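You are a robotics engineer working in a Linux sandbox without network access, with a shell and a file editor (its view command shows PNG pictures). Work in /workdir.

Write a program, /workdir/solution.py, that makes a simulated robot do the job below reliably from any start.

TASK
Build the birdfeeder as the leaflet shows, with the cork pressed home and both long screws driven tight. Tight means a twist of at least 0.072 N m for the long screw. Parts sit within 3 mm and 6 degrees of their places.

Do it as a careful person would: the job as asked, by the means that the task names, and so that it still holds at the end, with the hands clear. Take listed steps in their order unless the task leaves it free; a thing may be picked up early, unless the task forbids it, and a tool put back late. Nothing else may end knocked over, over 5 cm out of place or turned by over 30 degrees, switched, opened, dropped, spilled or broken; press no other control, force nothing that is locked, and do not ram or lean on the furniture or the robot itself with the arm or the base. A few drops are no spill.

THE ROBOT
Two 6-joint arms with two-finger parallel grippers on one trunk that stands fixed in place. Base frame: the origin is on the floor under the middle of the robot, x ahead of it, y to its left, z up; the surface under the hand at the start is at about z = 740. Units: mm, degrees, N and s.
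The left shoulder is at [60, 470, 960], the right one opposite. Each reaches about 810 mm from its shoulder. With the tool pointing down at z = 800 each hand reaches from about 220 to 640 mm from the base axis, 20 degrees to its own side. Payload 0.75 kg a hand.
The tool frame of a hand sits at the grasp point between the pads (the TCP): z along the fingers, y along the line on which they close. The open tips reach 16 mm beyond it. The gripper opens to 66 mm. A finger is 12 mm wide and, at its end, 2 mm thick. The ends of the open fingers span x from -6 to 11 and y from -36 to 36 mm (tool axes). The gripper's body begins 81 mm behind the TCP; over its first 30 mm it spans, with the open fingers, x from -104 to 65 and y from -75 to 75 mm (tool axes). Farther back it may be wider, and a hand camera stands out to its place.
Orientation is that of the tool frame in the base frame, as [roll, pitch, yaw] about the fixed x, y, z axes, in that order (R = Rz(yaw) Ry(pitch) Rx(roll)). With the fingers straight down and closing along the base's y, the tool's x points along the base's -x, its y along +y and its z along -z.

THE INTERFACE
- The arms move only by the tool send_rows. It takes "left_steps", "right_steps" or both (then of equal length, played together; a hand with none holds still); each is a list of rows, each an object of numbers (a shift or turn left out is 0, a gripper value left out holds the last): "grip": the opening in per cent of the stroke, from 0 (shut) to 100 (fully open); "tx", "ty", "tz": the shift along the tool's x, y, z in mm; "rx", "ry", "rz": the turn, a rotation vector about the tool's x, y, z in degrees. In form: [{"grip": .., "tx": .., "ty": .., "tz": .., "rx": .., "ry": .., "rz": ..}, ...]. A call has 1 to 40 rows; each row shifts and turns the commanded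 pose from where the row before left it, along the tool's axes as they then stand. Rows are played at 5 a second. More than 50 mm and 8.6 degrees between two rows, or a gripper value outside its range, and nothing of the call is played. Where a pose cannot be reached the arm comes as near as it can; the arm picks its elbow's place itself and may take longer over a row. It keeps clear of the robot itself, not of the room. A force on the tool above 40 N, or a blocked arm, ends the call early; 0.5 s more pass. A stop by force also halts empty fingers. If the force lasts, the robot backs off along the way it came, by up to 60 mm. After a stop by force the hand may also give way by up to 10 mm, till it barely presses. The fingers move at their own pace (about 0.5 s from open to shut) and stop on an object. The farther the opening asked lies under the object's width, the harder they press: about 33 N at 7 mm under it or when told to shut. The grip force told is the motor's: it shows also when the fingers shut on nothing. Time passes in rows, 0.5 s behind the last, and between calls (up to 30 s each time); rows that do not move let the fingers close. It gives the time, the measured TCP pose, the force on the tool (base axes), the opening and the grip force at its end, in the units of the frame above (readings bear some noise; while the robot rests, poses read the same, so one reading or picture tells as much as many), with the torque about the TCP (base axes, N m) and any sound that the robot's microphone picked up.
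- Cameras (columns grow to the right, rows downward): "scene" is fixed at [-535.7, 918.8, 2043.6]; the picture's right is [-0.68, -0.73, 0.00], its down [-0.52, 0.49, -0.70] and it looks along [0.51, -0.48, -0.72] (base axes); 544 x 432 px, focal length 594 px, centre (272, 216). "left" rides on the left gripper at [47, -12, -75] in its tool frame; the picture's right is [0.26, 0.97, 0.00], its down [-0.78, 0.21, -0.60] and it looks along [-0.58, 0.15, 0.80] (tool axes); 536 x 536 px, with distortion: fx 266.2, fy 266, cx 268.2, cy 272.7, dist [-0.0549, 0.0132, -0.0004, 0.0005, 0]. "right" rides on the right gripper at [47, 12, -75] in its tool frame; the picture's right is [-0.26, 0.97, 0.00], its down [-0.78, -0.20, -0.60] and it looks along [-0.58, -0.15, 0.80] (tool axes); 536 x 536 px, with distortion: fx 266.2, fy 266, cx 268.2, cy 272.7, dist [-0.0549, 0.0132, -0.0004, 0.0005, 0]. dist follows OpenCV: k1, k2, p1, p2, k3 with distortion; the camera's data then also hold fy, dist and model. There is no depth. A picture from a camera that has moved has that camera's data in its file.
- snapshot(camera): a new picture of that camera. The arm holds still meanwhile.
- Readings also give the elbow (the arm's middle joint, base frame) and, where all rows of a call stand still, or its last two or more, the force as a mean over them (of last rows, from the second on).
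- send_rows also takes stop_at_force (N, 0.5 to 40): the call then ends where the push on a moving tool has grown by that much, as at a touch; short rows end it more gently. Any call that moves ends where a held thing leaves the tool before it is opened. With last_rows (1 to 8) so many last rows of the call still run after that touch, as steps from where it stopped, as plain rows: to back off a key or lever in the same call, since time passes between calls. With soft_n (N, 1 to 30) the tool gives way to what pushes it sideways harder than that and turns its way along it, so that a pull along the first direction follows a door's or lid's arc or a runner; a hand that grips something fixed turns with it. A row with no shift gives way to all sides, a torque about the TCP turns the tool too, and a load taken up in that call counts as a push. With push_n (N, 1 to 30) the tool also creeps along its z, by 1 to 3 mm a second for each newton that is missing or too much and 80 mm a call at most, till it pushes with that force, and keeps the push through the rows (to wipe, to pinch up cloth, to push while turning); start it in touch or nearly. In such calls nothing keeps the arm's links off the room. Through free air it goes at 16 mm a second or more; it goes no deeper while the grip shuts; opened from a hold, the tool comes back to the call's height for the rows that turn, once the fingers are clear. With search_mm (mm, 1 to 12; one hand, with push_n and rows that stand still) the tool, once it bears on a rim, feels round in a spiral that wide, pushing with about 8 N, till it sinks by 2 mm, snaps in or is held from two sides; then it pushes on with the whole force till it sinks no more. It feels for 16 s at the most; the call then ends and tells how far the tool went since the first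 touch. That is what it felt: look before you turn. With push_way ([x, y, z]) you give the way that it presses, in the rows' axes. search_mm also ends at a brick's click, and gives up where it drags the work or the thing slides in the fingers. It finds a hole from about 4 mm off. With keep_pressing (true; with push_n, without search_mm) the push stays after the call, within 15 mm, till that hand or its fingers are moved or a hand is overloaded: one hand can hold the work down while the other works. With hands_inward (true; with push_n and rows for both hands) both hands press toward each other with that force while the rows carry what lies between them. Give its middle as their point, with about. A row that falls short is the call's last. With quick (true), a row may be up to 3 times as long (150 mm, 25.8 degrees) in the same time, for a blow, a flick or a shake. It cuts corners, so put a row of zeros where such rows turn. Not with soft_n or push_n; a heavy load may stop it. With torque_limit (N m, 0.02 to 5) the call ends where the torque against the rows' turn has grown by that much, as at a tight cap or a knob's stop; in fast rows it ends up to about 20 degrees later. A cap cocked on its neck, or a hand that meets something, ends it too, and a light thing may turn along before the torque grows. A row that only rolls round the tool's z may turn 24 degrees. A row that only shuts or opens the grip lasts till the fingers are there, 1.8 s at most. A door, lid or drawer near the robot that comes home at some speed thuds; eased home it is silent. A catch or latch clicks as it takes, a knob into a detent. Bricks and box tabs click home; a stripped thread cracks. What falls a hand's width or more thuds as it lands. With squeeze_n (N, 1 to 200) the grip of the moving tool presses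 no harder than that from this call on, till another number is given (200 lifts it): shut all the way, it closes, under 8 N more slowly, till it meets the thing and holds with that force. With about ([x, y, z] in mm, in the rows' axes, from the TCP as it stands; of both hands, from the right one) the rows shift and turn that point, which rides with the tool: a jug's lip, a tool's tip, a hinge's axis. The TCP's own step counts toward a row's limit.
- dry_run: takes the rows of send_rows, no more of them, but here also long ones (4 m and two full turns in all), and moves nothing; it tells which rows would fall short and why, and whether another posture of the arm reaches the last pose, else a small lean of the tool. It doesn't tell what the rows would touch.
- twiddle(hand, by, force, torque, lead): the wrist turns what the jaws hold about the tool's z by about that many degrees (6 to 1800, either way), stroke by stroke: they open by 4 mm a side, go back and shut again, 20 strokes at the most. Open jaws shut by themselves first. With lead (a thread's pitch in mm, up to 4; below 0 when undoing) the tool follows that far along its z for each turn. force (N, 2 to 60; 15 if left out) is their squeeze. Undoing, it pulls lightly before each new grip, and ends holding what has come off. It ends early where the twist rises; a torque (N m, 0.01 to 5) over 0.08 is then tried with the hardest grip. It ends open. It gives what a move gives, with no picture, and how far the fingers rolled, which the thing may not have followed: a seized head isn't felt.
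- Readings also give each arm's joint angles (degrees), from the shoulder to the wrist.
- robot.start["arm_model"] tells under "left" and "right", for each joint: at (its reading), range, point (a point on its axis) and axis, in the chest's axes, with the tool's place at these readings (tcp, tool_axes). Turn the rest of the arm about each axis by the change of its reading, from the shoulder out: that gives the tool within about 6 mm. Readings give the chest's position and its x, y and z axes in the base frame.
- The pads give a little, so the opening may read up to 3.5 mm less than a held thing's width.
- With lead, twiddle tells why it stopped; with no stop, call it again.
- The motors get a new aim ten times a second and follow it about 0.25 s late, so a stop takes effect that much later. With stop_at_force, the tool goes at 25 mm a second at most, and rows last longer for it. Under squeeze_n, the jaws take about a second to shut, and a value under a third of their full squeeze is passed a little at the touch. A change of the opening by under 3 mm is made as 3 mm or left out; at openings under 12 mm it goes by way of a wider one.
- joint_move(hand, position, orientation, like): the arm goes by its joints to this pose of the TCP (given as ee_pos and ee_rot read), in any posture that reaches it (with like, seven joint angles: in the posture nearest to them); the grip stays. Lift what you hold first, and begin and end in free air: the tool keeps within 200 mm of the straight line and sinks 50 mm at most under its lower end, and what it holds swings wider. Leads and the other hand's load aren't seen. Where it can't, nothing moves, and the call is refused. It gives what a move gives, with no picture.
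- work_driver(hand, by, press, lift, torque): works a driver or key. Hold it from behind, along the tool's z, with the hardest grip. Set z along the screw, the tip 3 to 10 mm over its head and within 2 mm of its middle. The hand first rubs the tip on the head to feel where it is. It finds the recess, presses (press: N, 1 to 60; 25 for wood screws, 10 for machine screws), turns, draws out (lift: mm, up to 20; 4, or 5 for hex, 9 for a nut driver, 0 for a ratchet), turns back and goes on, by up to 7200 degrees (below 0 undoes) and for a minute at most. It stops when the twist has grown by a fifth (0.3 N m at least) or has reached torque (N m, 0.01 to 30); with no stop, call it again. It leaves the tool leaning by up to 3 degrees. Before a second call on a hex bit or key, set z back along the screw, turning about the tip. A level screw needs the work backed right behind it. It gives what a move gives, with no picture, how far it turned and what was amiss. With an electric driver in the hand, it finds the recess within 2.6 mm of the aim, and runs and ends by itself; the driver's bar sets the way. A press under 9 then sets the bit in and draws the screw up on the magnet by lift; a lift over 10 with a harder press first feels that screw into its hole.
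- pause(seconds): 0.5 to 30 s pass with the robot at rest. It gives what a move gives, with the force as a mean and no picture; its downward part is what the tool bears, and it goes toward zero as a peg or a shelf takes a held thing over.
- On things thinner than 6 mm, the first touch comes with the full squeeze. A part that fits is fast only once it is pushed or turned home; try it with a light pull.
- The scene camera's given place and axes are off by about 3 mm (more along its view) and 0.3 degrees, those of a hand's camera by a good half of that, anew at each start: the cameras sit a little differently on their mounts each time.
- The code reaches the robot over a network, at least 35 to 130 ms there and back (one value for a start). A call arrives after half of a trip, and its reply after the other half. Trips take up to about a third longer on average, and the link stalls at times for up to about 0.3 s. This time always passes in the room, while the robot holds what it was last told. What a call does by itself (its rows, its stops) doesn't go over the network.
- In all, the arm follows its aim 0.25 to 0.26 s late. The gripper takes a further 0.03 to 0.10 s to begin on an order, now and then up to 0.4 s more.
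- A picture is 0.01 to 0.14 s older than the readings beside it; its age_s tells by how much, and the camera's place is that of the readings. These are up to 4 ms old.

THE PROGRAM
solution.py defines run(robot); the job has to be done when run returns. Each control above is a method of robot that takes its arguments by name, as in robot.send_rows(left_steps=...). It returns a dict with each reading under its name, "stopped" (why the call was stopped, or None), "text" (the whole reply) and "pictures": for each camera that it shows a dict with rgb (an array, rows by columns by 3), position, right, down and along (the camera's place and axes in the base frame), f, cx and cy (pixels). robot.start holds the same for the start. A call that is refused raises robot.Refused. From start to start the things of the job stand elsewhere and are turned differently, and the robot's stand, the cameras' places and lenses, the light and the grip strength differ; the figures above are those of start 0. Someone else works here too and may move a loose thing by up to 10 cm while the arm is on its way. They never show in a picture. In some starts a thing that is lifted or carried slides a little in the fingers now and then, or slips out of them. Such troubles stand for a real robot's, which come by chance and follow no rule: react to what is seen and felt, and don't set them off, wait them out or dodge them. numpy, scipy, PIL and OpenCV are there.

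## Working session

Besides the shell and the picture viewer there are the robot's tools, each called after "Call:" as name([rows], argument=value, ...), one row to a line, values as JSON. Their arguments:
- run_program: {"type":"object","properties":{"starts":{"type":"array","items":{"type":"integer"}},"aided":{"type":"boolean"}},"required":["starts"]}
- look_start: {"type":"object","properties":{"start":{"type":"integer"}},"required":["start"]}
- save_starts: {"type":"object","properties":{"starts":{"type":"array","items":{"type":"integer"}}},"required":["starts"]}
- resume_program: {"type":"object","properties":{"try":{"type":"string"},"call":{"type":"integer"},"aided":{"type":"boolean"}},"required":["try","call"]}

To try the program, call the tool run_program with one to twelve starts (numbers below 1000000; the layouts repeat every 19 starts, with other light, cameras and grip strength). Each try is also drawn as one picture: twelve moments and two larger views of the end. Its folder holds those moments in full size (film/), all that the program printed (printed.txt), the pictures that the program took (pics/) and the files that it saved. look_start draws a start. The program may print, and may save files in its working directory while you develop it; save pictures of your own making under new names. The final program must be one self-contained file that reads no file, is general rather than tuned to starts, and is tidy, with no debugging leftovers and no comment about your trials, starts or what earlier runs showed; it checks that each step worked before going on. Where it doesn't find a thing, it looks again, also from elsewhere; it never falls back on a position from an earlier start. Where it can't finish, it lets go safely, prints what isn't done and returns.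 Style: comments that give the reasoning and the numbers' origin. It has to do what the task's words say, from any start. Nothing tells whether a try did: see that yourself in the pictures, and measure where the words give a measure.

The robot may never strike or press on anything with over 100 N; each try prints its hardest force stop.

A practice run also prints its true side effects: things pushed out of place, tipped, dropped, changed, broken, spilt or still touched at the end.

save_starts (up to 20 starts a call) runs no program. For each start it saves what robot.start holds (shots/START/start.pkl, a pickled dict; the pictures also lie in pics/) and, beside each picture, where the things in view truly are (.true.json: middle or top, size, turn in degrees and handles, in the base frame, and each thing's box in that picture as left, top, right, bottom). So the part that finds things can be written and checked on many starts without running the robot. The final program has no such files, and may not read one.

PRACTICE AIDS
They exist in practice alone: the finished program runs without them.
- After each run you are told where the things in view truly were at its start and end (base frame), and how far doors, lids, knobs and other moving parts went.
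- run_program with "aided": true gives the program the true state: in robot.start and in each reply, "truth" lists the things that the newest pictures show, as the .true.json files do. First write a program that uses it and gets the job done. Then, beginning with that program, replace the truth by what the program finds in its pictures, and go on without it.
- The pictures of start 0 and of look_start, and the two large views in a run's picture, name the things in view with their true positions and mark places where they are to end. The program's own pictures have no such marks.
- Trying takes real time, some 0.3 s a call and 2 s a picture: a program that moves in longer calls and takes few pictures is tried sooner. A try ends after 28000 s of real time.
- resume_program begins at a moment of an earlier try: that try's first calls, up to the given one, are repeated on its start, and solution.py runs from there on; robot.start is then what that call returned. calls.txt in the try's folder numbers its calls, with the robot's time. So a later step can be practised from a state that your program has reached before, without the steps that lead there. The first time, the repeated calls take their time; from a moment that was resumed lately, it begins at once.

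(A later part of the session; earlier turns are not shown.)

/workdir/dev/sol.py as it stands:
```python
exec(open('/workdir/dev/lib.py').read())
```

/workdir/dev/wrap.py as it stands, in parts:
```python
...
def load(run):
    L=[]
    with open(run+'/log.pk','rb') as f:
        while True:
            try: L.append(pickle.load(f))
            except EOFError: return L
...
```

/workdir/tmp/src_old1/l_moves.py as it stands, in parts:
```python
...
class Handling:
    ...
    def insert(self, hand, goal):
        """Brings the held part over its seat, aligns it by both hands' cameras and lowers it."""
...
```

```bash
cd /workdir; cat dev/tr.py; cat src/e_view.py; grep -n "plan screw" runs/027_*/notes.txt | cut -c1-200
```

```text
"python dev/tr.py RUN first last names [all]: notes merged with the truth (centre in the base's true frame or, with @, the room's)"
import sys, glob, pickle, numpy as np, re
sys.path.insert(0,'/workdir/dev')
import wrap as W
run=glob.glob('/workdir/runs/'+sys.argv[1]+'*')[0]; a,b=int(sys.argv[2]),int(sys.argv[3]); names=sys.argv[4].split(',')
L=W.load(run); N=open(run+'/notes.txt').read().split('\n')
first=int(N[0].split()[0]) if L[0][2]['t']>0 else 0
notes={}
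for l in N:
    m=re.match(r'\s*(\d+)\s+(\d+) (.*)',l)
    if m and (len(sys.argv)>5 or not re.match(r'  see(?!.*MOVED)|  settle|watch',m[3])): notes.setdefault(int(m[1]),[]).append(re.sub(r' +',' ',m[3]))
base=None; prev=None
for n in range(max(first,0),min(b+1,len(L)+first)):
    name,k,r=L[n-first]; tr=r.get('truth',[])
    for t in tr:
        if t['name']=='feeder base': base=t
    if n<a: continue
    out=[]
    for nm in names:
        for t in tr:
            if nm.strip('@') in t['name'] and 'yaw' in t and 'driver' not in t['name'].replace(nm.strip('@'),'') :
                c=np.array(t['centre']); yaw=t['yaw']
                if '@' not in nm:
                    y=np.radians((base['yaw']+180)%180-180 if base['yaw']>0 else base['yaw']); d=c-base['centre']
                    if np.hypot(*d[:2])>200: continue
                    c=[d[0]*np.cos(y)+d[1]*np.sin(y),-d[0]*np.sin(y)+d[1]*np.cos(y),c[2]-740]; yaw=(yaw-base['yaw']+90)%180-90
                out.append('%s(%.0f %.0f %.0f y%.0f t%s)'%(nm[:3],*c,yaw,t.get('tilt')))
    s=' '.join(out); show=s!=prev; prev=s
    if n in notes or show: print(n,name[:4],'; '.join(notes.get(n,[]))[:170],('|| '+s) if show else '')


# ----------------------------------------------------------------------------
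# Pictures: a thing's pose is measured by laying its shape's edges on the picture's edges.
# ----------------------------------------------------------------------------
def given_pose(picture):
    axes = np.c_[picture['right'], picture['down'], picture['along']]
    return pose(picture['position'], Rotation.from_matrix(axes).as_matrix())


class Lens:
    def __init__(self, picture):
        self.size = np.asarray(picture['rgb']).shape[1::-1]
        self.focal = np.array([picture['f'], picture.get('fy', picture['f'])], float)
        self.centre = np.array([picture['cx'], picture['cy']], float)
        self.dist = np.array(picture.get('dist', np.zeros(5)), float)

    def project(self, points):
        z = np.maximum(points[:, 2], 1.0)
        x, y = np.clip(points[:, 0] / z, -2, 2), np.clip(points[:, 1] / z, -2, 2)
        k1, k2, p1, p2, k3 = self.dist
        r2 = x * x + y * y
        gain = 1 + r2 * (k1 + r2 * (k2 + r2 * k3))
        return np.stack([x * gain + 2 * p1 * x * y + p2 * (r2 + 2 * x * x),
                         y * gain + 2 * p2 * x * y + p1 * (r2 + 2 * y * y)], 1) * self.focal + self.centre

    def rays(self, pixels):
        matrix = np.array([[self.focal[0], 0, self.centre[0]], [0, self.focal[1], self.centre[1]], [0, 0, 1]])
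        return np.c_[cv2.undistortPoints(np.asarray(pixels, float)[:, None], matrix, self.dist)[:, 0], np.ones(len(pixels))]


class Edges:
    """Samples of a shape's edges as a camera sees them from the pose T."""

    def __init__(self, lens, rows, T, step):
        self.rows = rows
        points = apply(T, rows[:, :3])
        self.pixel = lens.project(points)
        flow = np.stack([lens.project(points + 0.01 * T[:3, k]) - self.pixel for k in range(3)], 1) * 100
        along = np.einsum('nk,nkp->np', rows[:, 3:6], flow)
        self.normal = unit(along) @ np.array([[0., 1], [-1, 0]])
        across = np.einsum('nkp,np->nk', flow, self.normal)
        # Pixels across the edge for each unit of a twist in the shape's axes.
        self.J = np.c_[across, np.cross(rows[:, :3], across)]
        # Samples closer than 4 pixels share their noise.
        self.share = np.minimum(np.linalg.norm(along, axis=1) * step / 4, 1.5)
        self.zoom = np.linalg.norm(across, axis=1)

    def weights(self, trust):
        """A sample scatters by 0.6 pixels; a whole line is off by 0.15 pixels and 0.08 mm besides."""
        weight = trust * self.share / 0.6 ** 2
        line = np.unique(self.rows[:, 12], return_inverse=True)[1]
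        return weight / (1 + np.bincount(line, weight)[line] * (0.15 ** 2 + (0.08 * self.zoom) ** 2))


class Viewpoint:
    """A hand's camera at the joint angles q, with the picture's area that its own fingers cover."""

    def __init__(self, arm, q, width):
        self.arm, self.lens, self.q = arm, arm.lens, q
        self.blocked = np.ones(self.lens.size[::-1], np.uint8)
        self.blocked[4:-4, 4:-4] = 0
        for points in arm.fingers(width):
            # Grown by 1.2 mm for the camera's uncertain place on the hand.
            grown = np.vstack([points + s * 1.2 * axis for s in SIGNS for axis in (EX, EY, EZ)])
            self.cover(self.blocked, apply(inv(arm.camera_on_hand()), grown))

    def cover(self, mask, points):
        """Marks the outline of a convex body, given by points in the camera's frame, with a rim of 2 pixels."""
        outline = cv2.convexHull((points[:, :2] / np.maximum(points[:, 2:], 3)).astype(np.float32))[:, 0]
        outline = np.linspace(outline, np.roll(outline, -1, 0), 5, endpoint=False, axis=1).reshape(-1, 2)
        outline = np.rint(self.lens.project(np.c_[outline, np.ones(len(outline))] * 10)).astype(np.int32)
        cv2.fillPoly(mask, [outline], 1)
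        cv2.polylines(mask, [outline], True, 1, 5)

    def pose(self):
        return self.arm.pose(self.q) @ self.arm.camera_on_hand()

    def locate(self):
        T, J = self.arm.locate(self.q)
        T = T @ self.arm.camera_on_hand()
        J[:, self.arm.block.start + 18:self.arm.block.start + 24] += adjoint(T)
        return T, J

    def shows(self, points):
        """Which points, in the camera's frame, fall on the free part of the picture."""
        u, v = np.clip(np.rint(self.lens.project(points)).astype(int), 0, np.array(self.lens.size) - 1).T
        return (points[:, 2] > 10) & (self.blocked[v, u] == 0)

    def visible(self, shape, T, screens=(), stride=1):
        """The edge samples in sight; screens are other shapes with their poses in the camera's frame."""
        eye = inv(T)[:3, 3]
        rows = shape.edges(eye)[::stride]
        rows = rows[self.shows(apply(T, rows[:, :3]))]
        lifted = rows[:, :3] + 0.4 * unit(eye - rows[:, :3]) + 0.2 * (rows[:, 6:9] + rows[:, 9:12])
        for other, To, margin in [(shape, T, -0.15)] + [(other, To, 0.3) for other, To in screens]:
            if len(rows):
                back = inv(To)
                keep = ~other.hides(back[:3, 3], apply(back @ T, lifted), margin)
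                rows, lifted = rows[keep], lifted[keep]
        return rows


class Match:
    """A fitted pose in the camera's frame. weight and pull: the normal equations of the edges alone.
    support: the share of the expected edges that the picture shows there. length: those, in pixels."""

    def __init__(self, T, weight, pull, support, length):
        self.T, self.weight, self.pull, self.support, self.length = T, weight, pull, support, length


class View(Viewpoint):
    def __init__(self, arm, picture, q, width):
        super().__init__(arm, q, width)
        self.image = cv2.GaussianBlur(np.asarray(picture['rgb'], np.float32), (0, 0), 0.6)
        # Most of a picture is plain, so its median slope is the camera's grain.
        slope = np.linalg.norm(self.image[::4, 2::4] - self.image[::4, :-2:4][:, :self.image[:, 2::4].shape[1]], axis=2) / 2
        self.grain = float(np.median(slope[self.blocked[::4, 2::4] == 0]))

    def colours(self):
        """How well each pixel fits each colour class, from 0 to 255. The log ratios of red to green and of
        green to blue do not depend on the light; the grey of table and wall gives the camera's cast."""
        log = np.log(self.image + 6)
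        u, v = log[..., 0] - log[..., 1], log[..., 1] - log[..., 2]
        grey = (np.abs(u - 0.04) < 0.15) & (np.abs(v - 0.09) < 0.15) & (self.image[..., 1] > 50) & (self.blocked == 0)
        u, v = (u - np.median(u[grey]), v - np.median(v[grey])) if grey.sum() > 2000 else (u - 0.04, v - 0.09)

        def ramp(value, none, full):
            return np.clip((value - none) / (full - none), 0, 1)

        fits = {'wood': ramp(u, 0.22, 0.34) * ramp(v - u, -0.3, -0.1) * ramp(v - u, 0.35, 0.22),
                'pale': ramp(v, 0.08, 0.2) * ramp(u, 0, 0.08) * ramp(u, 0.4, 0.3) * ramp(v - u, 0.4, 0.25),
                'green': ramp(u, -0.06, -0.16) * ramp(v, 0, 0.1), 'red': ramp(u - v, 0.3, 0.6),
                'grey': ramp(np.hypot(u, v), 0.26, 0.12)}
        return {name: np.uint8(255 * fit) for name, fit in fits.items()}

    def edgels(self):
        """The picture's edge pixels: the row and column of each, its ray, that of the next along its edge, and its clearness."""
        gx, gy = (cv2.Sobel(self.image, cv2.CV_32F, dx, 1 - dx, scale=1 / 8) for dx in (1, 0))
        xx, xy, yy = (gx * gx).sum(2), (gx * gy).sum(2), (gy * gy).sum(2)
        slope, across = np.sqrt(xx + yy), np.arctan2(2 * xy, xx - yy) / 2
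        v, u = np.nonzero((slope > 1.5 + 1.5 * self.grain) & (self.blocked == 0))
        cos, sin, here = np.cos(across[v, u]), np.sin(across[v, u]), slope[v, u]
        du, dv = np.rint(cos).astype(int), np.rint(sin).astype(int)
        crest = (here > slope[v - dv, u - du]) & (here >= slope[v + dv, u + du])
        strength = here[crest] - 1 - 1.2 * self.grain
        return ((v[crest], u[crest]), self.lens.rays(np.c_[u, v][crest]), self.lens.rays(np.c_[u - sin, v + cos][crest]),
                strength / (strength + 6))

    def slopes(self, edges, reach):
        """The colour's slope across each sample, from -reach to reach pixels in half pixels."""
        steps = np.arange(-reach - 0.5, reach + 0.6, 0.5)
        along = edges.normal @ np.array([[0., 1], [-1, 0]])
        profile = 0
        for side in (-1.2, 0, 1.2):
            at = ((edges.pixel + side * along)[:, None] + steps[:, None] * edges.normal[:, None]).astype(np.float32)
            profile = profile + cv2.remap(self.image, at, None, cv2.INTER_CUBIC, borderMode=cv2.BORDER_REPLICATE) / 3
        return np.linalg.norm(profile[:, 2:] - profile[:, :-2], axis=2)

    def peaks(self, edges, reach):
        """The places of the slope's peaks across each sample, and how clearly each is an edge (0 to 1)."""
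        slope = self.slopes(edges, reach + 0.5)
        before, here, after = slope[:, :-2], slope[:, 1:-1], slope[:, 2:]
        strength = np.where((here > before) & (here >= after), np.maximum(here - 1 - 1.2 * self.grain, 0), 0)
        offset = 0.25 * (before - after) / np.minimum(before - 2 * here + after, -1e-6)
        return np.arange(-reach, reach + 0.1, 0.5) + np.clip(offset, -0.25, 0.25), strength / (strength + 6)

    def nearest(self, edges, tolerance):
        offset, clear = self.peaks(edges, int(2 * tolerance + 1))
        trust = clear / (1 + (offset / tolerance) ** 2) ** 2
        best = np.arange(len(trust)), trust.argmax(1)
        return offset[best], trust[best]

    def refine(self, shape, T, rows, expected, prior, tolerances):
        """Gauss-Newton steps; the prior holds what the edges leave free."""
        for tolerance in tolerances:
            edges = Edges(self.lens, rows, T, shape.step)
            offset, trust = self.nearest(edges, tolerance)
            weight = edges.weights(trust) * min(1, 0.8 / tolerance) ** 2
            H, pull = edges.J.T @ (weight[:, None] * edges.J), edges.J.T @ (weight * offset)
            step = np.linalg.solve(H + prior, pull - prior @ to_twist(inv(expected) @ T))
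            T = T @ from_twist(step)
        shown = trust @ edges.share
        return Match(T, H, pull - H @ step, shown / max(edges.share.sum(), 1e-6), 4 * shown)

    def match(self, shape, expected, doubt, screens=(), guess=None, search=8.0):
        """The best fit near the expected pose, whose covariance is doubt. Parallel edges make many wrong
        fits, so poses are drawn at random around the best so far, up to some `search` pixels, till that
        brings nothing better: once where the doubt spans two pixels, four times where it spans eight."""
        T = expected if guess is None else guess
        prior = np.linalg.inv(doubt + np.diag(spread(0.05, 0.02) ** 2))
        random = np.random.default_rng(0)
        best, idle, patience = -np.inf, 0, 1
        while idle < patience:
            rows = self.visible(shape, T, screens)
            if len(rows) < 8:
                return None
            few = rows[::1 + len(rows) // 250]
            edges = Edges(self.lens, few, T, shape.step * len(rows) / len(few))
            moves = edges.J.T @ edges.J / len(few)
            scatter = np.linalg.inv(prior / 4 + moves / search ** 2)
            wide = math.sqrt(np.trace(moves @ scatter))
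            starts = [T] + (self.draw(edges, T, scatter, moves, wide, random) if wide > 1.5 else [])
            fits = [self.refine(shape, start, few, expected, prior, (2, 1.3, 0.8)) for start in starts]
            errors = [to_twist(inv(expected) @ fit.T) for fit in fits]
            # One standard deviation against the prior counts as much as a pixel and a half of edge.
            merit = [fit.length * len(rows) / len(few) - 1.5 * e @ prior @ e for fit, e in zip(fits, errors)]
            idle = 0 if max(merit) > best + 0.03 * abs(max(merit)) + 1 else idle + 1
            best, T, patience = max(best, *merit), fits[int(np.argmax(merit))].T, min(int(wide / 4), 4)
        rows = self.visible(shape, T, screens)
        return self.refine(shape, T, rows, expected, prior, (1, 0.7, 0.7)) if len(rows) >= 8 else None

    def draw(self, edges, T, scatter, moves, wide, random):
        """Up to four distinct poses that lay the samples on edges, each draw narrower than the one before."""
        reach = int(2 * wide + 3)
        clear = self.peaks(edges, reach)[1].astype(np.float32)
        twists = random.standard_normal((2000, 6)) @ np.linalg.cholesky(scatter).T * random.uniform(0.2, 1, (2000, 1))
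        for blur, count in ((max(wide / 8, 1), 16), (max(wide / 16, 0.8), 10), (0.7, 4)):
            table = cv2.GaussianBlur(cv2.dilate(clear, np.ones((1, 1 + 2 * int(2 * blur)))), (0, 1), 2 * blur)
            place = np.clip(np.rint(2 * (twists @ edges.J.T + reach)).astype(int), 0, table.shape[1] - 1)
            twists, best = twists[np.argsort(-(table[np.arange(len(table)), place] @ edges.share))], []
            while len(best) < count and len(twists):
                best.append(twists[0])
                twists = twists[(((twists - best[-1]) @ moves) * (twists - best[-1])).sum(1) > (1.5 * blur) ** 2]
            narrow = np.linalg.cholesky(np.linalg.inv(np.linalg.inv(scatter) + moves / blur ** 2))
            twists = np.repeat(best, 100, 0) + random.standard_normal((100 * len(best), 6)) @ narrow.T * 0.7
        return [T @ from_twist(twist) for twist in best]
runs/027_start39/notes.txt:405:393  897 plan screw right cost 3.16 grasp [ 31.3 -31.3 86. ] goal [338.8 -41.5 755.9] -179.46 30
runs/027_start39/notes.txt:449:431  992 plan screw right cost 4.39 grasp [ 31.3 -31.3 86. ] goal [337.2 108.6 755.9] -178.96 52
runs/027_start39/notes.txt:526:494 1151 plan screw right cost 4.17 grasp [ 31.3 -31.3 86. ] goal [337.5 108.2 755.9] 151.01 52
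runs/027_start39/notes.txt:600:548 1283 plan screw right cost 1.05 grasp [ 31.3 -31.3 86. ] goal [475. 80. 740.] 180.00 0.00
runs/027_start39/notes.txt:605:557 1303 plan screw left cost 2.57 grasp [-31.3 -31.3 -86. ] goal [337.8 108.7 755.9] -179.19 30
runs/027_start41/notes.txt:399:414 1015 plan screw right cost 2.78 grasp [ 41.6 -24. 114.3] goal [335.8 -69.8 755.9] -151.16 30
runs/027_start41/notes.txt:436:443 1090 plan screw right cost 4.05 grasp [ 41.6 -24. 114.3] goal [338.5 80.3 755.9] -150.99 52
runs/027_start41/notes.txt:479:474 1164 plan screw right cost 2.72 grasp [ 31.3 -31.3 86. ] goal [336.5 -69.8 755.9] 179.11 30
runs/027_start42/notes.txt:377:388  948 plan screw right cost 2.46 grasp [ 31.3 -31.3 86. ] goal [340.7 -43.2 755.9] 179.33 30
runs/027_start42/notes.txt:421:423 1031 plan screw right cost 3.82 grasp [ 31.3 -31.3 86. ] goal [342.6 105.8 755.9] 179.28 52
runs/027_start42/notes.txt:491:479 1172 plan screw right cost 3.11 grasp [ 31.3 -31.3 86. ] goal [347.3 88.3 755.8] 153.98 52
runs/027_start42/notes.txt:569:540 1322 plan screw right cost 4.59 grasp [ 31.3 -31.3 86. ] goal [348.2 87.8 755.8] 123.80 52
runs/027_start42/notes.txt:649:607 1486 plan screw left cost 1.95 grasp [ 41.6 -24. 114.3] goal [348.1 87.8 755.8] 3.80 30
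runs/027_start42/notes.txt:654:616 1508 plan screw left cost 1.95 grasp [ 41.6 -24. 114.3] goal [347.9 87.8 755.8] 3.81 30
runs/027_start42/notes.txt:661:626 1531 plan screw left cost 1.95 grasp [ 41.6 -24. 114.3] goal [348.6 87.4 755.9] 3.78 30
runs/027_start42/notes.txt:664:628 1539 plan screw left cost 1.95 grasp [ 41.6 -24. 114.3] goal [348.6 87.1 755.9] 3.80 30
runs/027_start43/notes.txt:385:379  910 plan screw right cost 2.99 grasp [ 31.3 -31.3 86. ] goal [340.4 -40.8 755.9] -178.57 30
runs/027_start43/notes.txt:423:409  996 plan screw right cost 3.61 grasp [ 31.3 -31.3 86. ] goal [336.6 108.9 755.9] 151.45 52
runs/027_start43/notes.txt:456:435 1089 plan screw right cost 2.91 grasp [ 31.3 -31.3 86. ] goal [336.7 109.3 755.9] 122.10 52
runs/027_start43/notes.txt:490:459 1135 plan screw right cost 2.33 grasp [ 31.3 -31.3 86. ] goal [342.1 -40.6 755.9] -177.92 30
runs/027_start43/notes.txt:568:523 1290 plan screw right cost 3.82 grasp [ 31.3 -31.3 86. ] goal [331.6 -44.8 756. ] -124.02 30
runs/027_start43/notes.txt:639:578 1408 plan screw right cost 3.45 grasp [ 31.3 -31.3 86. ] goal [331.4 -44.6 756. ] -124.03 30
runs/027_start43/notes.txt:704:626 1506 plan screw right cost 3.43 grasp [ 31.3 -31.3 86. ] goal [331.1 -44.8 755.9] -124.08 30
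runs/027_start43/notes.txt:769:674 1604 plan screw right cost 3.46 grasp [ 31.3 -31.3 86. ] goal [331. -44.4 755.9] -124.22 30
runs/027_start43/notes.txt:839:727 1712 plan screw right cost 3.53 grasp [ 31.3 -31.3 86. ] goal [331. -44.3 755.9] -124.22 30
runs/027_start44/notes.txt:342:346  839 plan screw right cost 2.86 grasp [ 41.6 -24. 114.3] goal [339.3 -74. 756. ] -151.35 30
runs/027_start44/notes.txt:389:384  924 plan screw right cost 4.31 grasp [ 31.3 -31.3 86. ] goal [343.  75.8 756. ] 178.63 52
runs/027_start48/notes.txt:442:412  964 plan screw right cost 2.75 grasp [ 31.3 -31.3 86. ] goal [344.7 -44.3 755.9] -179.76 30
runs/027_start48/notes.txt:456:442 1047 plan screw right cost 2.74 grasp [ 31.3 -31.3 86. ] goal [344.4 -44.5 755.9] -179.80 30
runs/027_start48/notes.txt:467:457 1087 plan screw right cost 2.74 grasp [ 31.3 -31.3 86. ] goal [344.3 -44.5 755.9] -179.81 30
runs/027_start48/notes.txt:540:517 1234 plan screw right cost 4.60 grasp [ 31.3 -31.3 86. ] goal [344.1 105.5 755.9] -179.71 52
runs/027_start48/notes.txt:552:535 1286 plan screw right cost 4.60 grasp [ 31.3 -31.3 86. ] goal [344.2 105.5 755.9] -179.70 52
runs/027_start49/notes.txt:365:378  945 plan screw right cost 2.76 grasp [ 41.6 -24. 114.3] goal [339. -67.7 756. ] -151.36 30
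runs/027_start49/notes.txt:439:440 1095 plan screw right cost 4.15 grasp [ 31.3 -31.3 86. ] goal [342.8 81.4 756. ] 178.81 52
runs/027_start51/notes.txt:358:357  819 plan screw right cost 2.81 grasp [ 41.6 -24. 114.3] goal [339.9 -85.5 756. ] -151.19 30
runs/027_start51/notes.txt:397:388  888 plan screw right cost 4.15 grasp [ 31.3 -31.3 86. ] goal [343.4 64.2 756. ] 178.81 52
```

```bash
cd /workdir; python dev/tr.py 027_start42 388 480 screw | cut -c1-230
```

```text
388 snap seated? hanger [1.58 1.43 0.73] [ 1.41 -0.87 0.49 0.09 -0.12 -0.26]; ===== the screw; plan screw right cost 2.46 grasp [ 31.3 -31.3 86. ] goal [340.7 -43.2 755.9] 179.33  || 
392 snap  see r screw MOVED 110 > 164 [-0.24 -0.54 4.49 0.85 -0.24 -0. ] 
395 send grip screw 2.80 [ 1.62 0.53 0.98 0.11 0.02 -0.13] 
397 snap  see r screw MOVED 154 > 209 [ 0.45 8.41 0.42 2.07 -0.35 0.05] 
398 send  || scr(72 0 218 y-90 t4)
399 send  || scr(72 0 218 y-90 t3)
400 send  || scr(73 0 218 y-90 t3)
402 snap  see rl screw MOVED 216 > 349 [-1.32 -6.25 -0.51 -3.8 0.53 0.37];  off [ -1.4 -5.5 140.7 -3.7 0.7 0.2] sd [0.21 0.38 0.88 0.31 0.16 2.29] 
403 send  go 123.40 [-0.27 -2.13 2.26 -0.54 0.11 -0.24] || scr(75 0 203 y89 t0)
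404 send  go 123.40 [-0.02 -2.45 2.24 -0.54 0.03 -0.08] 
405 send  go 123.40 [-0.71 -3.08 2.26 -0.73 0.12 -0.35] 
407 snap  see rl screw MOVED 293 > 361 [ 0.12 1.58 0.07 0.5 -0.07 0.02];  off [ -1.3 0.7 125.1 -0.2 0.1 -0.4] sd [0.2 0.33 1.47 0.29 0.16 2.68] 
408 send  go 123.40 [-0.86 -1.84 0.57 -0.39 0.31 -0.02] || scr(75 0 201 y89 t0)
409 send  go 123.40 [-0.48 -1.23 -0.44 -0.29 0.31 0.07] || scr(75 0 200 y89 t1)
410 send  go 123.40 [-0.15 0.33 -1.64 0. 0.21 -0.16] || scr(76 0 199 y89 t1)
411 send  go 113.40 [ 1.19 0.21 -1.32 -0.13 -0.05 0.01] || scr(77 -2 189 y89 t1)
412 send  go 103.40 [ 1.51 0.44 -2.58 -0.03 0.04 0.16] || scr(77 -2 178 y-90 t1)
413 send  go 103.40 [ 0.73 -0.19 -1.27 -0.13 0.04 0.07] || scr(77 -1 179 y-90 t1)
415 snap  see rl hanger MOVED 442 > 654 [-2.45 0.38 0.07 -0.06 0.04 -0.11];  off [ 0.1 1.8 101. -0.1 0.1 0. ] sd [0.17 0.29 0.81 0.23 0.12 2.68] 
416 send  go 103.40 [ 1.55 1.66 -2.32 0.31 -0.05 0.22] || scr(78 -2 178 y-90 t1)
417 send  go 103.40 [-1.23 -0.4 0.13 -0.08 0.2 -0.06] || scr(77 1 181 y89 t1)
418 send  go 103.40 [ 0.49 0.3 0.21 0.1 -0.05 0.13] || scr(77 -1 181 y-90 t1)
419 send  go 93.40 [ 0.1 -1.11 -0.48 -0.1 -0.07 0.32] || scr(76 0 170 y-90 t1)
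420 send  go 71.94 [-0.29 -0.4 -1.57 -0.03 0.01 -0.21] || scr(76 0 148 y89 t1)
421 send  go 50.97 [-1.23 -4.63 4.85 -0.74 0.04 -0.26] || scr(73 1 133 y89 t0)
422 send  go 30.00 [ -5.4 -11.8 25.6 -2.9 1.1 -0.5]; TROUBLE the screw the screw sticks || scr(72 2 133 y89 t0)
423 send ===== the screw; plan screw right cost 3.82 grasp [ 31.3 -31.3 86. ] goal [342.6 105.8 755.9] 179.28 52 || scr(73 2 160 y89 t2)
424 send  || scr(73 2 161 y89 t2)
425 send  || scr(-92 -11 227 y88 t1)
426 send  || scr(-88 -5 216 y88 t0)
427 send  || scr(-89 -4 217 y88 t0)
429 snap  see rl base MOVED 0 > 620 [-15.42 -9.73 0. 0.02 0.01 4.25];  see rl hanger MOVED 0 > 219 [-3.22 -2.44 0.04 -0.02 -0.05 0.43];  off [ 4.7 -15. 138.9 0.4 -0.2 -4.6] sd [0. 
430 send  go 123.40 [ 1.3 -3.62 1.66 -0.27 0.2 -0.13] || scr(-75 -1 203 y-88 t1)
431 send  go 123.40 [ 0.87 -2.48 1.66 -0.27 0.13 0.02] || scr(-74 -0 203 y-88 t1)
432 send  go 123.40 [-0.24 -1.26 1.47 -0.35 0.31 -0.01] || scr(-72 1 203 y-88 t1)
434 snap  off [ -1. 0.5 124.2 -0.2 0.3 -0.1] sd [0.14 0.27 0.52 0.19 0.1 2.68] 
435 send  go 113.40 [ 0.36 -5.38 11.29 -1.3 0.49 0.2 ] || scr(-73 -0 203 y-88 t1)
436 send  go 123.40 [ 0.57 -0.3 0.59 -0.04 0.11 0.31] || scr(-69 1 202 y-88 t1)
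437 send  go 113.40 [-1.2 -5.67 8.14 -1.29 0.41 -0.04] || scr(-71 2 200 y-87 t2)
438 send  go 123.40 [ 1.02 -0.14 -1.67 -0.04 -0.05 0.22] || scr(-68 1 200 y-87 t3)
439 send  go 113.40 [-1.83 -5.76 8.02 -1.39 0.42 -0.34] || scr(-70 2 200 y-87 t3)
440 send  go 123.40 [ 0.44 0.46 -1.2 0.25 -0.07 0.05] || scr(-66 -1 201 y-86 t4)
442 snap  see rl hanger MOVED 0 > 275 [-6.23 0.48 -0.05 0.02 -0.08 0.35];  see rl screw MOVED 118 > 303 [ 0.62 9.5 -1.06 4.15 -0.27 -0.15];  off [ 0.1 10.3 120.8 4.5 -0.3 -0.3] sd 
443 send  go 123.40 [ 1.09 -1.64 -0.22 0.07 0.18 -0.01] || scr(-71 -1 203 y-86 t1)
444 send  go 113.40 [-0.7 -8.38 9.57 -1.57 0.34 -0.26] || scr(-73 -0 203 y-86 t0)
445 send  go 123.40 [ 1.39 0.1 1.45 -0.11 0.21 0.27] || scr(-66 -3 205 y-85 t1)
446 send  go 123.40 [-0.59 -0.79 -0.75 -0.21 0.21 -0.13] || scr(-67 -0 203 y-85 t1)
447 send  go 123.40 [ 0.71 0.87 -0.57 0.07 -0.03 -0.02] || scr(-66 -2 203 y-85 t1)
448 send  go 113.40 [-1.35 -5.16 9.22 -1.45 0.42 -0.14] || scr(-68 -0 203 y-85 t2)
449 send  go 123.40 [-0.67 -2.86 -0.79 -0.42 -0.02 -0.23] || scr(-67 1 203 y-85 t3)
450 send  go 123.40 [-1.09 -1.39 -0.58 -0.13 0.05 -0.08] 
451 send  go 113.40 [-2.8 -7.26 9.02 -1.56 0.5 -0.39] || scr(-68 1 203 y-85 t4)
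452 send  go 123.40 [ 0.46 0.62 1.41 -0.11 0.28 0.01] || scr(-63 -2 205 y-85 t5)
454 snap  see rl hanger MOVED 121 > 256 [ 4.11 0.16 -0.04 -0.04 -0.11 0.19];  see rl screw MOVED 0 > 296 [ 2.71 13.14 2.39 6.33 -1.13 -1.07];  off [ 2.2 16.8 126.5 6.2 -0.8 -1.3]  
455 send  go 123.40 [ 1.76 -1.88 1.24 -0.3 0.28 0.03] || scr(-71 -2 203 y-83 t2)
456 send  go 123.40 [ 1.35 -2.24 0.94 -0.31 0.08 -0.04] || scr(-71 -1 203 y-83 t1)
457 send  go 123.40 [ 1. -0.09 0.94 -0.21 0.21 -0.2 ] || scr(-70 -0 203 y-83 t2)
458 send  go 113.40 [ 1.3 -4.52 10.88 -1.43 0.3 -0.25] || scr(-72 -0 203 y-83 t2)
459 send  go 123.40 [ 1.04 0.02 0.59 -0.21 -0.12 0.08] || scr(-70 -0 203 y-82 t2)
460 send  go 123.40 [-1.42 -1.02 0.61 -0.31 0.08 -0.04] || scr(-71 2 203 y-82 t2)
461 send  go 123.40 [-1.91 -0.86 0.63 -0.31 0.15 -0.42] 
462 send  go 113.40 [-3.52 -5.55 10.7 -1.63 0.56 -0.55] || scr(-72 3 203 y-82 t1)
463 send  go 123.40 [-0.86 -1.29 0.27 -0.4 0.09 -0.25] || scr(-71 2 203 y-81 t2)
464 send  go 123.40 [-0.19 -1.85 0.37 -0.4 0.09 -0.15] || scr(-72 2 203 y-81 t2)
465 send  go 113.40 [-0.77 -5.37 10.26 -1.44 0.3 -0.44] || scr(-73 2 203 y-81 t2)
466 send  go 123.40 [-0.53 -1.38 1.07 -0.5 0.22 -0.4 ] || scr(-72 2 204 y-80 t3)
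467 send  go 123.40 [ 0.25 -1.43 -0.26 -0.4 0.02 -0.28] || scr(-72 2 203 y-80 t3)
468 send  go 123.40 [ 0.56 -0.19 0.02 -0.48 0.23 -0.22] || scr(-71 1 203 y-80 t3)
470 snap  see rl screw MOVED 70 > 289 [-2.86 -1.78 0.21 -1.89 1.38 0.67];  off [ -3.3 -0. 122.7 -2.3 1.7 0.3] sd [0.2 0.59 0.54 0.55 0.16 3.49] 
471 send  go 123.40 [ 0.09 2.96 0.14 0.18 -0.03 -0.35] || scr(-70 1 203 y-80 t2)
472 send  go 123.40 [-1.37 1.23 0.51 -0.18 0.41 -0.1 ] || scr(-72 2 203 y-79 t3)
473 send  go 123.40 [-1.64 0.76 -0.09 -0.18 0.34 -0.23] || scr(-72 3 203 y-80 t3)
474 send  go 113.40 [-2.88 -4.08 9.68 -1.41 0.74 -0.47] || scr(-73 3 203 y-79 t2)
475 send  go 123.40 [-0.24 0.09 -0.33 -0.01 -0.02 0.05] || scr(-71 2 203 y-78 t1)
476 send  go 113.40 [-2.4 -5.64 9.54 -1.43 0.33 -0.51] || scr(-73 3 203 y-78 t1)
477 send  go 123.40 [ 2.11 -0.04 -0.05 -0. 0.12 -0.1 ] || scr(-69 -1 203 y-77 t2)
478 send  go 113.40 [ 0.44 -4.74 6.59 -1.03 0.32 -0.31]; TROUBLE the screw the screw does not go in || scr(-70 -1 200 y-77 t2)
479 send ===== the screw; plan screw right cost 3.11 grasp [ 31.3 -31.3 86. ] goal [347.3 88.3 755.8] 153.98 52 || scr(-70 -0 228 y-77 t2)
480 send  || scr(-68 -1 220 y73 t3)
```

```bash
cd /workdir; python - <<'E'
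import sys; sys.path.insert(0,'dev')
import wrap as W
for run in ['027_start42','027_start44','027_start48']:
    L=W.load('runs/'+run)
    print(run,len(L))
    for n,(name,k,r) in enumerate(L):
        for t in r.get('truth',[]):
            if 'feeder screw' in t['name'] : 
                print(n,name,t); break
        else: continue
        break
E
```

```text
027_start42 638
027_start44 500
027_start48 659
```

```bash
cd /workdir; python dev/tr.py 027_start43 379 470 screw,hanger | cut -c1-210
```

```text
379 snap seated? hanger [1.09 0.79 0.39] [-0.56 0.98 0.08 -0.41 0.15 0.18]; ===== the screw; plan screw right cost 2.99 grasp [ 31.3 -31.3 86. ] goal [340.4 -40.8 755.9] -178.57 3 || han(1 -1 165 y0 t0)
383 snap  see r screw MOVED 0 > 120 [-2.42 -0.65 -1.61 0.96 1.31 -0. ] 
386 send grip screw 2.80 [-1.31 0.82 -1.69 -0.06 0.01 -0.02] 
390 send  || scr(80 -0 232 y-89 t2) han(1 -1 165 y0 t0)
391 send  || scr(80 -1 227 y-88 t2) han(1 -1 165 y0 t0)
394 snap  off [ 1.3 3. 145.1 -1.8 -0.1 -0.1] sd [0.17 0.31 0.46 0.25 0.12 0.56] 
395 send  go 123.40 [ 0.01 0.19 1.99 -0.27 -0.24 -0. ] || scr(77 1 207 y-88 t0) han(1 -1 165 y0 t0)
397 snap  see rl screw MOVED 271 > 348 [-1.72 0.57 -0.8 -0.16 0.43 1.24];  off [ -2.8 2.7 123.8 -0.3 0.3 1.2] sd [0.23 0.33 0.91 0.28 0.17 1.55] 
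398 send  go 123.40 [-0.25 -0.84 0.68 -0.34 -0.14 0.05] || scr(75 -0 207 y-89 t0) han(1 -1 165 y0 t0)
399 send  go 113.40 [ 0.74 -0.3 0.23 0.01 -0.09 0.07] || scr(75 -1 196 y-89 t0) han(1 -1 165 y0 t0)
400 send  go 103.40 [ 2.41 1.12 -1.14 0.11 -0.33 0.32] || scr(77 -2 185 y-89 t1) han(2 -2 165 y0 t0)
401 send  go 103.40 [ 0.36 0.15 0.59 -0.01 -0.1 0.15] || scr(76 -0 186 y-89 t0) han(1 -2 165 y0 t0)
403 snap  off [ -0.4 2.2 102.9 0.1 -0.1 0.2] sd [0.19 0.27 0.59 0.21 0.14 1.55] 
404 send  go 103.40 [ 0.51 0.28 0.94 0.06 -0.3 0.05] || scr(76 -0 187 y-90 t0) han(1 -2 165 y0 t0)
405 send  go 93.40 [ 1.81 1.55 -1.56 0.35 -0.4 0.16] || scr(77 -1 175 y-89 t1) han(3 -1 165 y0 t0)
406 send  go 71.22 [ 1.08 1.11 -1.47 0.23 -0.22 0.27] || scr(77 -0 152 y-89 t1) han(2 -1 165 y0 t0)
407 send  go 50.61 [ 0.62 -0.31 1.7 -0.1 -0.08 0.12] || scr(76 -0 135 y-89 t0) han(1 -1 165 y0 t0)
408 send  go 30.00 [-2.3 -8.8 21.5 -2.2 0.5 -0.2]; TROUBLE the screw the screw sticks || scr(72 1 134 y-90 t0) han(-4 0 166 y0 t0)
409 send ===== the screw; plan screw right cost 3.61 grasp [ 31.3 -31.3 86. ] goal [336.6 108.9 755.9] 151.45 52 || scr(73 -0 165 y-90 t0) han(-3 -1 165 y0 t0)
410 send  || scr(73 1 165 y-90 t0) han(-3 -1 165 y0 t0)
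411 send  || scr(-68 -6 238 y61 t6) han(-3 1 165 y1 t0)
414 snap  see rl roof MOVED 98 > 709 [-1.41 -1.38 0.01 -0.08 0.02 0.89];  see rl hanger MOVED 107 > 247 [ 2.75 -1.97 0.13 0.04 -0.04 1.07];  see rl screw MOVED 47 > 281 [ 1.73 15. 
415 send  || scr(-69 -6 238 y63 t8) han(-3 0 165 y1 t0)
416 send  go 123.40 [ 0.7 -9.8 28.9 -3.4 -0.1 0.2] || scr(-69 -6 237 y64 t9) han(-3 0 165 y1 t0)
417 send  go 123.40 [ 0.88 4.01 -0.69 0.52 -0.12 -0.09] || scr(-60 -14 210 y63 t16) han(-3 -22 146 y-10 t90)
418 send  go 123.40 [-0.62 1.91 -0.85 0.41 -0.2 -0.13] || scr(-61 -11 210 y63 t16) han(-3 -21 146 y-11 t90)
420 snap  see rl screw MOVED 0 > 198 [ 4.3 34.6 1.4 13.6 -1.9 -0.9];  off [ 3. 37.9 123.2 14.1 -2. -1. ] sd [0.38 0.7 2.5 0.5 0.25 2.47] 
421 send  || scr(-72 -4 212 y65 t5) han(-3 -16 146 y-15 t90)
422 send  go 123.40 [-0.4 -0.11 2.64 -0. 0.09 0.16] || scr(-76 -1 214 y65 t2) han(-3 -16 146 y-15 t90)
423 send  go 123.40 [-0.96 1.2 -1.42 0.35 0.02 -0.14] || scr(-75 -1 210 y65 t2) han(-3 -16 146 y-15 t90)
424 send  go 123.40 [-0.81 1.02 -0.34 0.29 0.15 0.16] || scr(-76 -2 211 y65 t2) han(-3 -16 146 y-15 t90)
425 send  go 113.40 [ 0.58 0.57 0.84 0.12 -0.27 -0.04] || scr(-76 -2 202 y65 t2) han(-3 -16 146 y-15 t90)
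426 send  go 103.40 [ 1.42 -2.71 8.55 -0.86 -0.29 0.34] || scr(-76 -2 200 y64 t2) han(-3 -16 146 y-15 t90)
427 send  go 103.40 [ 0.63 -2.8 8.53 -0.89 -0.13 0.39] || scr(-76 -2 200 y65 t2) han(-3 -16 146 y-15 t90)
428 send  go 103.40 [ 0.8 1.88 -0.23 0.15 -0.28 0.36] || scr(-75 -2 191 y65 t1) han(-3 -16 146 y-15 t90)
430 snap  see rl screw MOVED 93 > 200 [ 0.53 -0.36 1.05 0.43 0.08 -1.6 ];  off [ 0.2 3.3 102.9 0.7 -0.1 -1.3] sd [0.41 0.82 1.1 0.56 0.22 2.65] 
431 send  go 103.40 [-2.2 0.86 -1.11 0.18 0.02 -0.18] || scr(-74 1 189 y66 t0) han(-3 -16 146 y-15 t90)
432 send  go 103.40 [ 0.57 1.17 -1.22 0.24 -0.38 0.04] || scr(-75 -1 189 y66 t1) han(-3 -16 146 y-15 t90)
433 send  go 103.40 [ 1.89 -0.11 0.59 0.04 -0.51 0.27] || scr(-76 -1 191 y67 t0) han(-3 -16 146 y-15 t90)
434 send  go 93.40 [-0.96 0.69 0.52 0.1 -0.01 0.12]; TROUBLE the screw the right arm cannot reach || scr(-75 1 181 y67 t0) han(-3 -16 146 y-15 t90)
435 send ===== the screw; plan screw right cost 2.91 grasp [ 31.3 -31.3 86. ] goal [336.7 109.3 755.9] 122.10 52 || scr(-74 0 211 y67 t0) han(-3 -16 146 y-15 t90)
436 send  || scr(-75 1 232 y37 t0) han(-3 -16 146 y-15 t90)
438 snap  see rl screw MOVED 199 > 306 [-0.61 -3.45 -0.19 -1.03 0.33 -0.07];  off [ -2.2 -2. 143. -0.8 0.1 0. ] sd [0.46 0.4 3.16 0.27 0.21 2.83] 
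439 send  go 123.40 [-1.45 1.69 -1.72 0.52 0.2 0.18] || scr(-74 -2 209 y38 t1) han(-3 -16 146 y-15 t90)
440 send  go 123.40 [-0.4 0.55 0.16 0.28 -0.02 0.14] || scr(-75 -2 211 y38 t1) han(-3 -16 146 y-15 t90)
442 snap  off [ -0.9 2.1 121.8 0.4 0. 0.2] sd [0.41 0.32 3.16 0.2 0.15 2.82] 
443 send  go 123.40 [-0.91 0.49 0.25 0.25 -0.05 -0.12] || scr(-74 -1 211 y37 t1) han(-3 -16 146 y-15 t90)
444 send  go 113.40 [-0.05 0.49 0.08 0.25 0.16 0.08] || scr(-75 -2 201 y38 t1) han(-3 -16 146 y-15 t90)
445 send  go 103.40 [-0.37 1.15 -0.34 0.34 0.04 0.07] || scr(-74 -1 191 y37 t1) han(-3 -16 146 y-15 t90)
446 send  go 103.40 [-0.39 1.3 -0.56 0.33 0.1 0.08] || scr(-74 -2 190 y37 t1) han(-3 -16 146 y-15 t90)
447 send  go 103.40 [-0.25 1.54 0.23 0.48 0.19 0.21] || scr(-74 -2 191 y37 t1) han(-3 -16 146 y-15 t90)
449 snap  off [ -0.9 2.9 102.2 0.5 0.2 0.2] sd [0.31 0.28 3.15 0.17 0.13 2.81] 
450 send  go 103.40 [-0.42 0.15 1.53 0.08 0.12 0.26] || scr(-75 -1 193 y37 t0) han(-3 -16 146 y-15 t90)
451 send  go 93.40 [0.72 0.08 1.14 0.15 0.01 0.46] || scr(-76 -1 182 y37 t0) han(-3 -16 146 y-15 t90)
452 send  go 73.27 [-0.32 0.22 2.13 -0.01 0.02 0.23] || scr(-75 -1 163 y37 t0) han(-3 -16 146 y-15 t90)
453 send  go 52.00 [-1.1 1.47 -0.07 0.37 0.23 0.23] || scr(-74 -1 140 y37 t0) han(-3 -16 146 y-15 t90)
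455 send  || scr(-75 0 80 y37 t0) han(-3 -16 146 y-15 t90)
459 snap seated? screw [0.02 0.04 1.89] [ 0.02 -0.04 -1.88 0.14 0.09 0. ]; ===== the screw; plan screw right cost 2.33 grasp [ 31.3 -31.3 86. ] goal [342.1 -40.6 755.9] -177.92 30 
463 snap  see r screw MOVED 110 > 148 [ 1.38 -0.2 -0.23 -0.66 -0.12 -0. ] 
467 send grip screw 3.10 [-1.77 0.27 -0.62 0.01 0.13 -0.17] 
470 send  || scr(76 5 237 y-89 t2) scr(-75 0 80 y37 t0) han(-3 -16 146 y-15 t90)
```

```bash
cd /workdir; python dev/tr.py 027_start39 428 460 screw,hanger all | cut -c1-330; cat dev/ov.py; cat dev/ck.py; cat dev/harness.py
```

```text
428 send  || scr(75 -0 80 y88 t0) han(1 -0 165 y1 t0)
431 snap  see rl base 994 [-0.2 0.07 -0.08 0.01 0.01 -0.01];  see rl roof MOVED 502 > 1595 [ 0.52 -0.94 -0.2 -0.04 0.09 0.69];  see rl hanger MOVED 376 > 756 [-1. 0.95 -0.04 0.03  
433 snap  see r screw block MOVED 197 > 242 [-1.33 0.22 -0.52 -0.09 -0.09 0.62];  see r screw 109 [-0.08 -0.14 0.23 0.71 -0.23 -0. ] 
435 snap  see r screw block 303 [-0.04 0.05 0.36 -0.04 -0.02 0.13];  see r screw 120 [ 0.11 -0.1 -0.37 0.04 -0.05 -0.02];  settle [-2.2 -0.52 -0.59] 
436 send  settle [-0.04 0.82 -0.76] 
437 send grip screw 2.80 [-0.35 1.31 0.75 -0.29 -0.27 0.26] 
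439 snap  see r screw MOVED 184 > 248 [ 1.68 14.23 0.16 5.42 -0.93 0.32] 
441 send  || scr(-79 -2 224 y89 t7) scr(75 -0 80 y88 t0) han(1 -0 165 y1 t0)
442 send watch left 22 [5.01 5.14 5.18] || scr(-78 -2 223 y89 t7) scr(75 -0 80 y88 t0) han(1 -0 165 y1 t0)
443 send  || scr(-78 -2 224 y89 t7) scr(75 -0 80 y88 t0) han(1 -0 165 y1 t0)
445 snap  see rl base 734 [ 0.04 -0.01 -0.01 0. 0. 0. ];  see rl roof 598 [-0.68 0.52 -0.14 0.01 -0.01 0.04];  see rl hanger 289 [ 0.02 -0. 0.05 0.02 0.01 0.02];  see rl screw MOV 
446 send  go 123.40 [ 1.06 -0.57 0.82 -0.18 0.03 0.02] || scr(-72 -1 205 y89 t1) scr(75 -0 80 y88 t0) han(1 -0 165 y1 t0)
448 snap  see rl base 720 [-0. 0. -0. 0. 0. 0.];  see rl roof 734 [-0.08 0.01 0.05 -0.02 -0.01 -0. ];  see rl hanger 405 [-0.05 0.11 0.08 -0. 0.02 0. ];  see rl screw 246 [ 0.03 0 
449 send  go 123.40 [0.94 0.56 0.25 0.03 0.07 0.05] || scr(-71 -1 204 y89 t1) scr(75 -0 80 y88 t0) han(1 -0 165 y1 t0)
450 send  go 113.40 [-0.2 -3.35 8.38 -0.96 0.08 0.16] || scr(-73 0 203 y89 t1) scr(75 -0 80 y88 t0) han(0 0 165 y1 t0)
451 send  go 123.40 [-0.37 -0.5 -1.18 -0.06 0.07 0.05] || scr(-71 1 203 y88 t2) scr(75 -0 80 y88 t0) han(0 0 165 y1 t0)
452 send  go 113.40 [ 0.07 -2.64 8.51 -0.96 0.17 -0.09] || scr(-72 0 203 y88 t1) scr(75 -0 80 y88 t0) han(0 0 165 y1 t0)
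453 send  go 123.40 [ 1.14 0.48 2.5 -0.17 -0.07 0.07] || scr(-70 -1 207 y88 t2) scr(75 -0 80 y88 t0) han(0 0 165 y1 t0)
454 send  go 123.40 [ 0.2 -2.03 -0.01 -0.38 -0.05 -0.02] || scr(-72 0 204 y88 t2) scr(75 -0 80 y88 t0) han(0 0 165 y1 t0)
455 send  go 123.40 [-0.82 -1.43 -1.48 -0.38 0.03 -0.47] || scr(-72 1 203 y88 t2) scr(75 -0 80 y88 t0) han(0 0 165 y1 t0)
456 send  go 113.40 [-0.56 -2.09 8.4 -1.05 0.25 -0.15] || scr(-71 1 203 y88 t2) scr(75 -0 80 y88 t0) han(0 0 165 y1 t0)
457 send  go 123.40 [ 2.78 -1.55 1.58 -0.28 -0.14 0.23] || scr(-71 -2 206 y88 t2) scr(75 -0 80 y88 t0) han(0 0 165 y1 t0)
458 send  go 123.40 [ 0.12 -0.09 -0.09 -0.07 -0. -0.19] || scr(-70 0 205 y88 t2) scr(75 -0 80 y88 t0) han(0 0 165 y1 t0)
460 snap  see rl base 722 [-0. 0. 0. 0. -0. 0.];  see rl roof 741 [ 0.14 -0.09 0.07 -0.02 -0.01 -0.02];  see rl hanger 383 [-0.18 0.32 -0.09 0. -0.02 -0.04];  see rl screw 199 [-0 || scr(-70 0 204 y88 t2) scr(75 -0 80 y88 t0) han(0 0 165 y1 t0)
"python dev/ov.py RUN n1,n2 [zoom] [names] -> tmp/a.png: fitted edges over the pictures, cropped to the last thing fitted"
exec(open('/workdir/dev/sv.py').read())
run=glob.glob('/workdir/runs/'+sys.argv[1]+'*')[0]; L=load(run); F=[]
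with open(run+'/fits.pk','rb') as f:
    while True:
        try: F.append(pickle.load(f))
        except EOFError: break
first=int(open(run+'/notes.txt').readline().split()[0]) if L[0][2]['t']>0 else 0
K={k.name:k for k in globals().values() if isinstance(k,Kind)}
size=int(sys.argv[3]) if len(sys.argv)>3 else 700
both=len(sys.argv)>4
from fake import Fake
b=Bench(Fake(globals(),0)); ims=[]
for n in map(int,sys.argv[2].split(',')):
    (nm,p),=unpack(L[n-first][2])['pictures'].items(); h=getattr(b,nm); h.lens=Lens(p)
    v=View(h,p,h.q,66); v.blocked[:]=0
    fits=[(K[k].shape,T if T is not None else E) for m,k,E,T in F if m==n]
    px=v.lens.project(apply(fits[-1][1],fits[-1][0].corners)) if fits else np.array([[0,0],[536,536.]])
    c=(px.min(0)+px.max(0))/2; r=min(max(np.ptp(px,axis=0).max()/2+25,60),268); c=np.clip(c,r,536-r); sc=size/(2*r)
    M=np.array([[-sc,0,size/2+sc*c[0]],[0,-sc,size/2+sc*c[1]]])
    raw=cv2.warpAffine(np.asarray(p['rgb'])[:,:,::-1],M,(size,size),flags=cv2.INTER_CUBIC)
    g=np.percentile(raw,97); raw=(np.clip(raw/max(g,60),0,1)**.7*255).astype(np.uint8); im=raw.copy()
    for i,(sh,T) in enumerate(fits):
        rows=v.visible(sh,T,[f for j,f in enumerate(fits) if j!=i])
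        for u,w in v.lens.project(apply(T,rows[:,:3]))@M[:,:2].T+M[:,2]:
            cv2.circle(im,(int(round(u)),int(round(w))),1,[(0,255,255),(255,255,0),(0,255,0),(255,0,255)][(len(fits)-1-i)%4],-1)
    cv2.putText(im,f'{n} {nm}',(3,16),0,.6,(0,255,255)); ims+=[raw,im] if both else [im]
sheet(ims,min(len(ims),max(1,1500//size)),'/workdir/tmp/a.png')
"load a checkpoint offline: job, L, first = open_ck('019',438); view(n) gives the picture of call n as a View"
import sys; sys.path.insert(0,'/workdir/dev')
import sol, harness, wrap as W
from sol import *
def open_ck(run,n):
    global L,first,job
    run=glob.glob('/workdir/runs/'+run+'*')[0]; L=W.load(run)
    first=int(open(run+'/notes.txt').readline().split()[0]) if L[0][2]['t']>0 else 0
    job=harness.restore(f'{run}/ck{n}.pk',None); return job,L,first
def view(n):
    (nm,p),=W.unpack(L[n-first][2])['pictures'].items(); h=getattr(job.bench,nm)
    w=next(l[2][nm+'_grip_width'] for l in L[n-first::-1] if nm+'_grip_width' in l[2])
    return View(h,p,h.solve(given_pose(p)@inv(h.mount),strict=False),w)
def crop(v,things,centre,r=40,size=480,draw=True):
    c=v.lens.project(apply(inv(v.pose()),[centre]))[0]; sc=size/(2*r)
    M=np.array([[-sc,0,size/2+sc*c[0]],[0,-sc,size/2+sc*c[1]]])
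    im=cv2.warpAffine(np.clip(v.image,0,255).astype(np.uint8)[:,:,::-1],M,(size,size),flags=cv2.INTER_CUBIC)
    for i,t in enumerate(things if draw else []):
        T=inv(v.pose())@t.pose(); rows=v.visible(t.shape,T,job.bench.screens(v,t)[:-1])
        for u,w in v.lens.project(apply(T,rows[:,:3]))@M[:,:2].T+M[:,2]:
            cv2.circle(im,(int(round(u)),int(round(w))),2,[(0,255,255),(255,255,0),(0,0,255),(255,0,255)][i%4],-1)
    return im
"dev only: runs the job with logging and checkpoints; tmp/resume.txt names a checkpoint to go on from"
import sys, os, pickle, time, traceback, json
sys.path.insert(0,'/workdir/dev')
import sol, wrap as W
import numpy as np
def consts():
    C={}
    for n,v in vars(sol).items():
        if isinstance(v,sol.Kind): C[n]=v; C[n+'.shape']=v.shape
    return C
class Pk(pickle.Pickler):
    def __init__(s,f,robot): super().__init__(f); s.ids={id(v):n for n,v in consts().items()}; s.ids[id(robot)]='robot'
    def persistent_id(s,o): return s.ids.get(id(o))
class Un(pickle.Unpickler):
    def __init__(s,f,robot): super().__init__(f); s.C=dict(consts(),robot=robot)
    def persistent_load(s,n): return s.C[n]
def save(job,what):
    r=job.bench.robot; sol.note('=====',what); views=job.survey.views; job.survey.views=[]
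    shapes=[h.shapes for h in job.bench.hands]
    for h in job.bench.hands: h.shapes={}
    with open(f'ck{r.n}.pk','wb') as f: Pk(f,r).dump(job)
    for h,s in zip(job.bench.hands,shapes): h.shapes=s
    job.survey.views=views
    stop=cfg().get('stop'); ctypes.CDLL('libc.so.6').malloc_trim(0)
    if open('notes.txt').read().count('TROUBLE')>=cfg().get('troubles',99): raise Stop
    if stop and stop in what: raise Stop
class Stop(BaseException): pass
def cfg():
    try: return json.load(open('/workdir/tmp/cfg.json'))
    except Exception: return {}
def restore(path,robot):
    with open(path,'rb') as f: return Un(f,robot).load()
import fcntl, ctypes
_find=sol.Survey.find
def find(s,*a,**k):
    with open('/workdir/tmp/lock%d'%(os.getpid()%2),'w') as f:
        try: return _find(s,*a,**k)
        finally: ctypes.CDLL('libc.so.6').malloc_trim(0)
sol.Survey.find=find
def run(robot,main=None):
    robot=W.Log(robot); sol.CLOCK[0]=robot; sol.NOTEF[0]=open('notes.txt','w'); sol.CHECK[0]=save; sol.FITF[0]=open('fits.pk','wb'); t0=time.time(); c0=time.process_time()
    ck=cfg().get('resume')
    if ck and robot.start['t']>0:
        job=restore('/workdir/runs/'+ck,robot); robot.n=int(ck.split('ck')[-1][:-3])
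        if 'stage' in cfg(): job.stage=cfg()['stage']
        exec(cfg().get('patch',''),vars(sol),{'job':job})
    else: job=sol.Job(robot)
    try: (main or (lambda j: j.run() if hasattr(j,'run') else j.build()))(job)
    except Stop: print('stopped by cfg')
    except Exception: print(traceback.format_exc()[-900:])
    print('calls',robot.n,'sim %.0f real %.0f cpu %.0f'%(robot.last['t'],time.time()-t0,time.process_time()-c0),'MB',__import__('resource').getrusage(0).ru_maxrss//1024)
```

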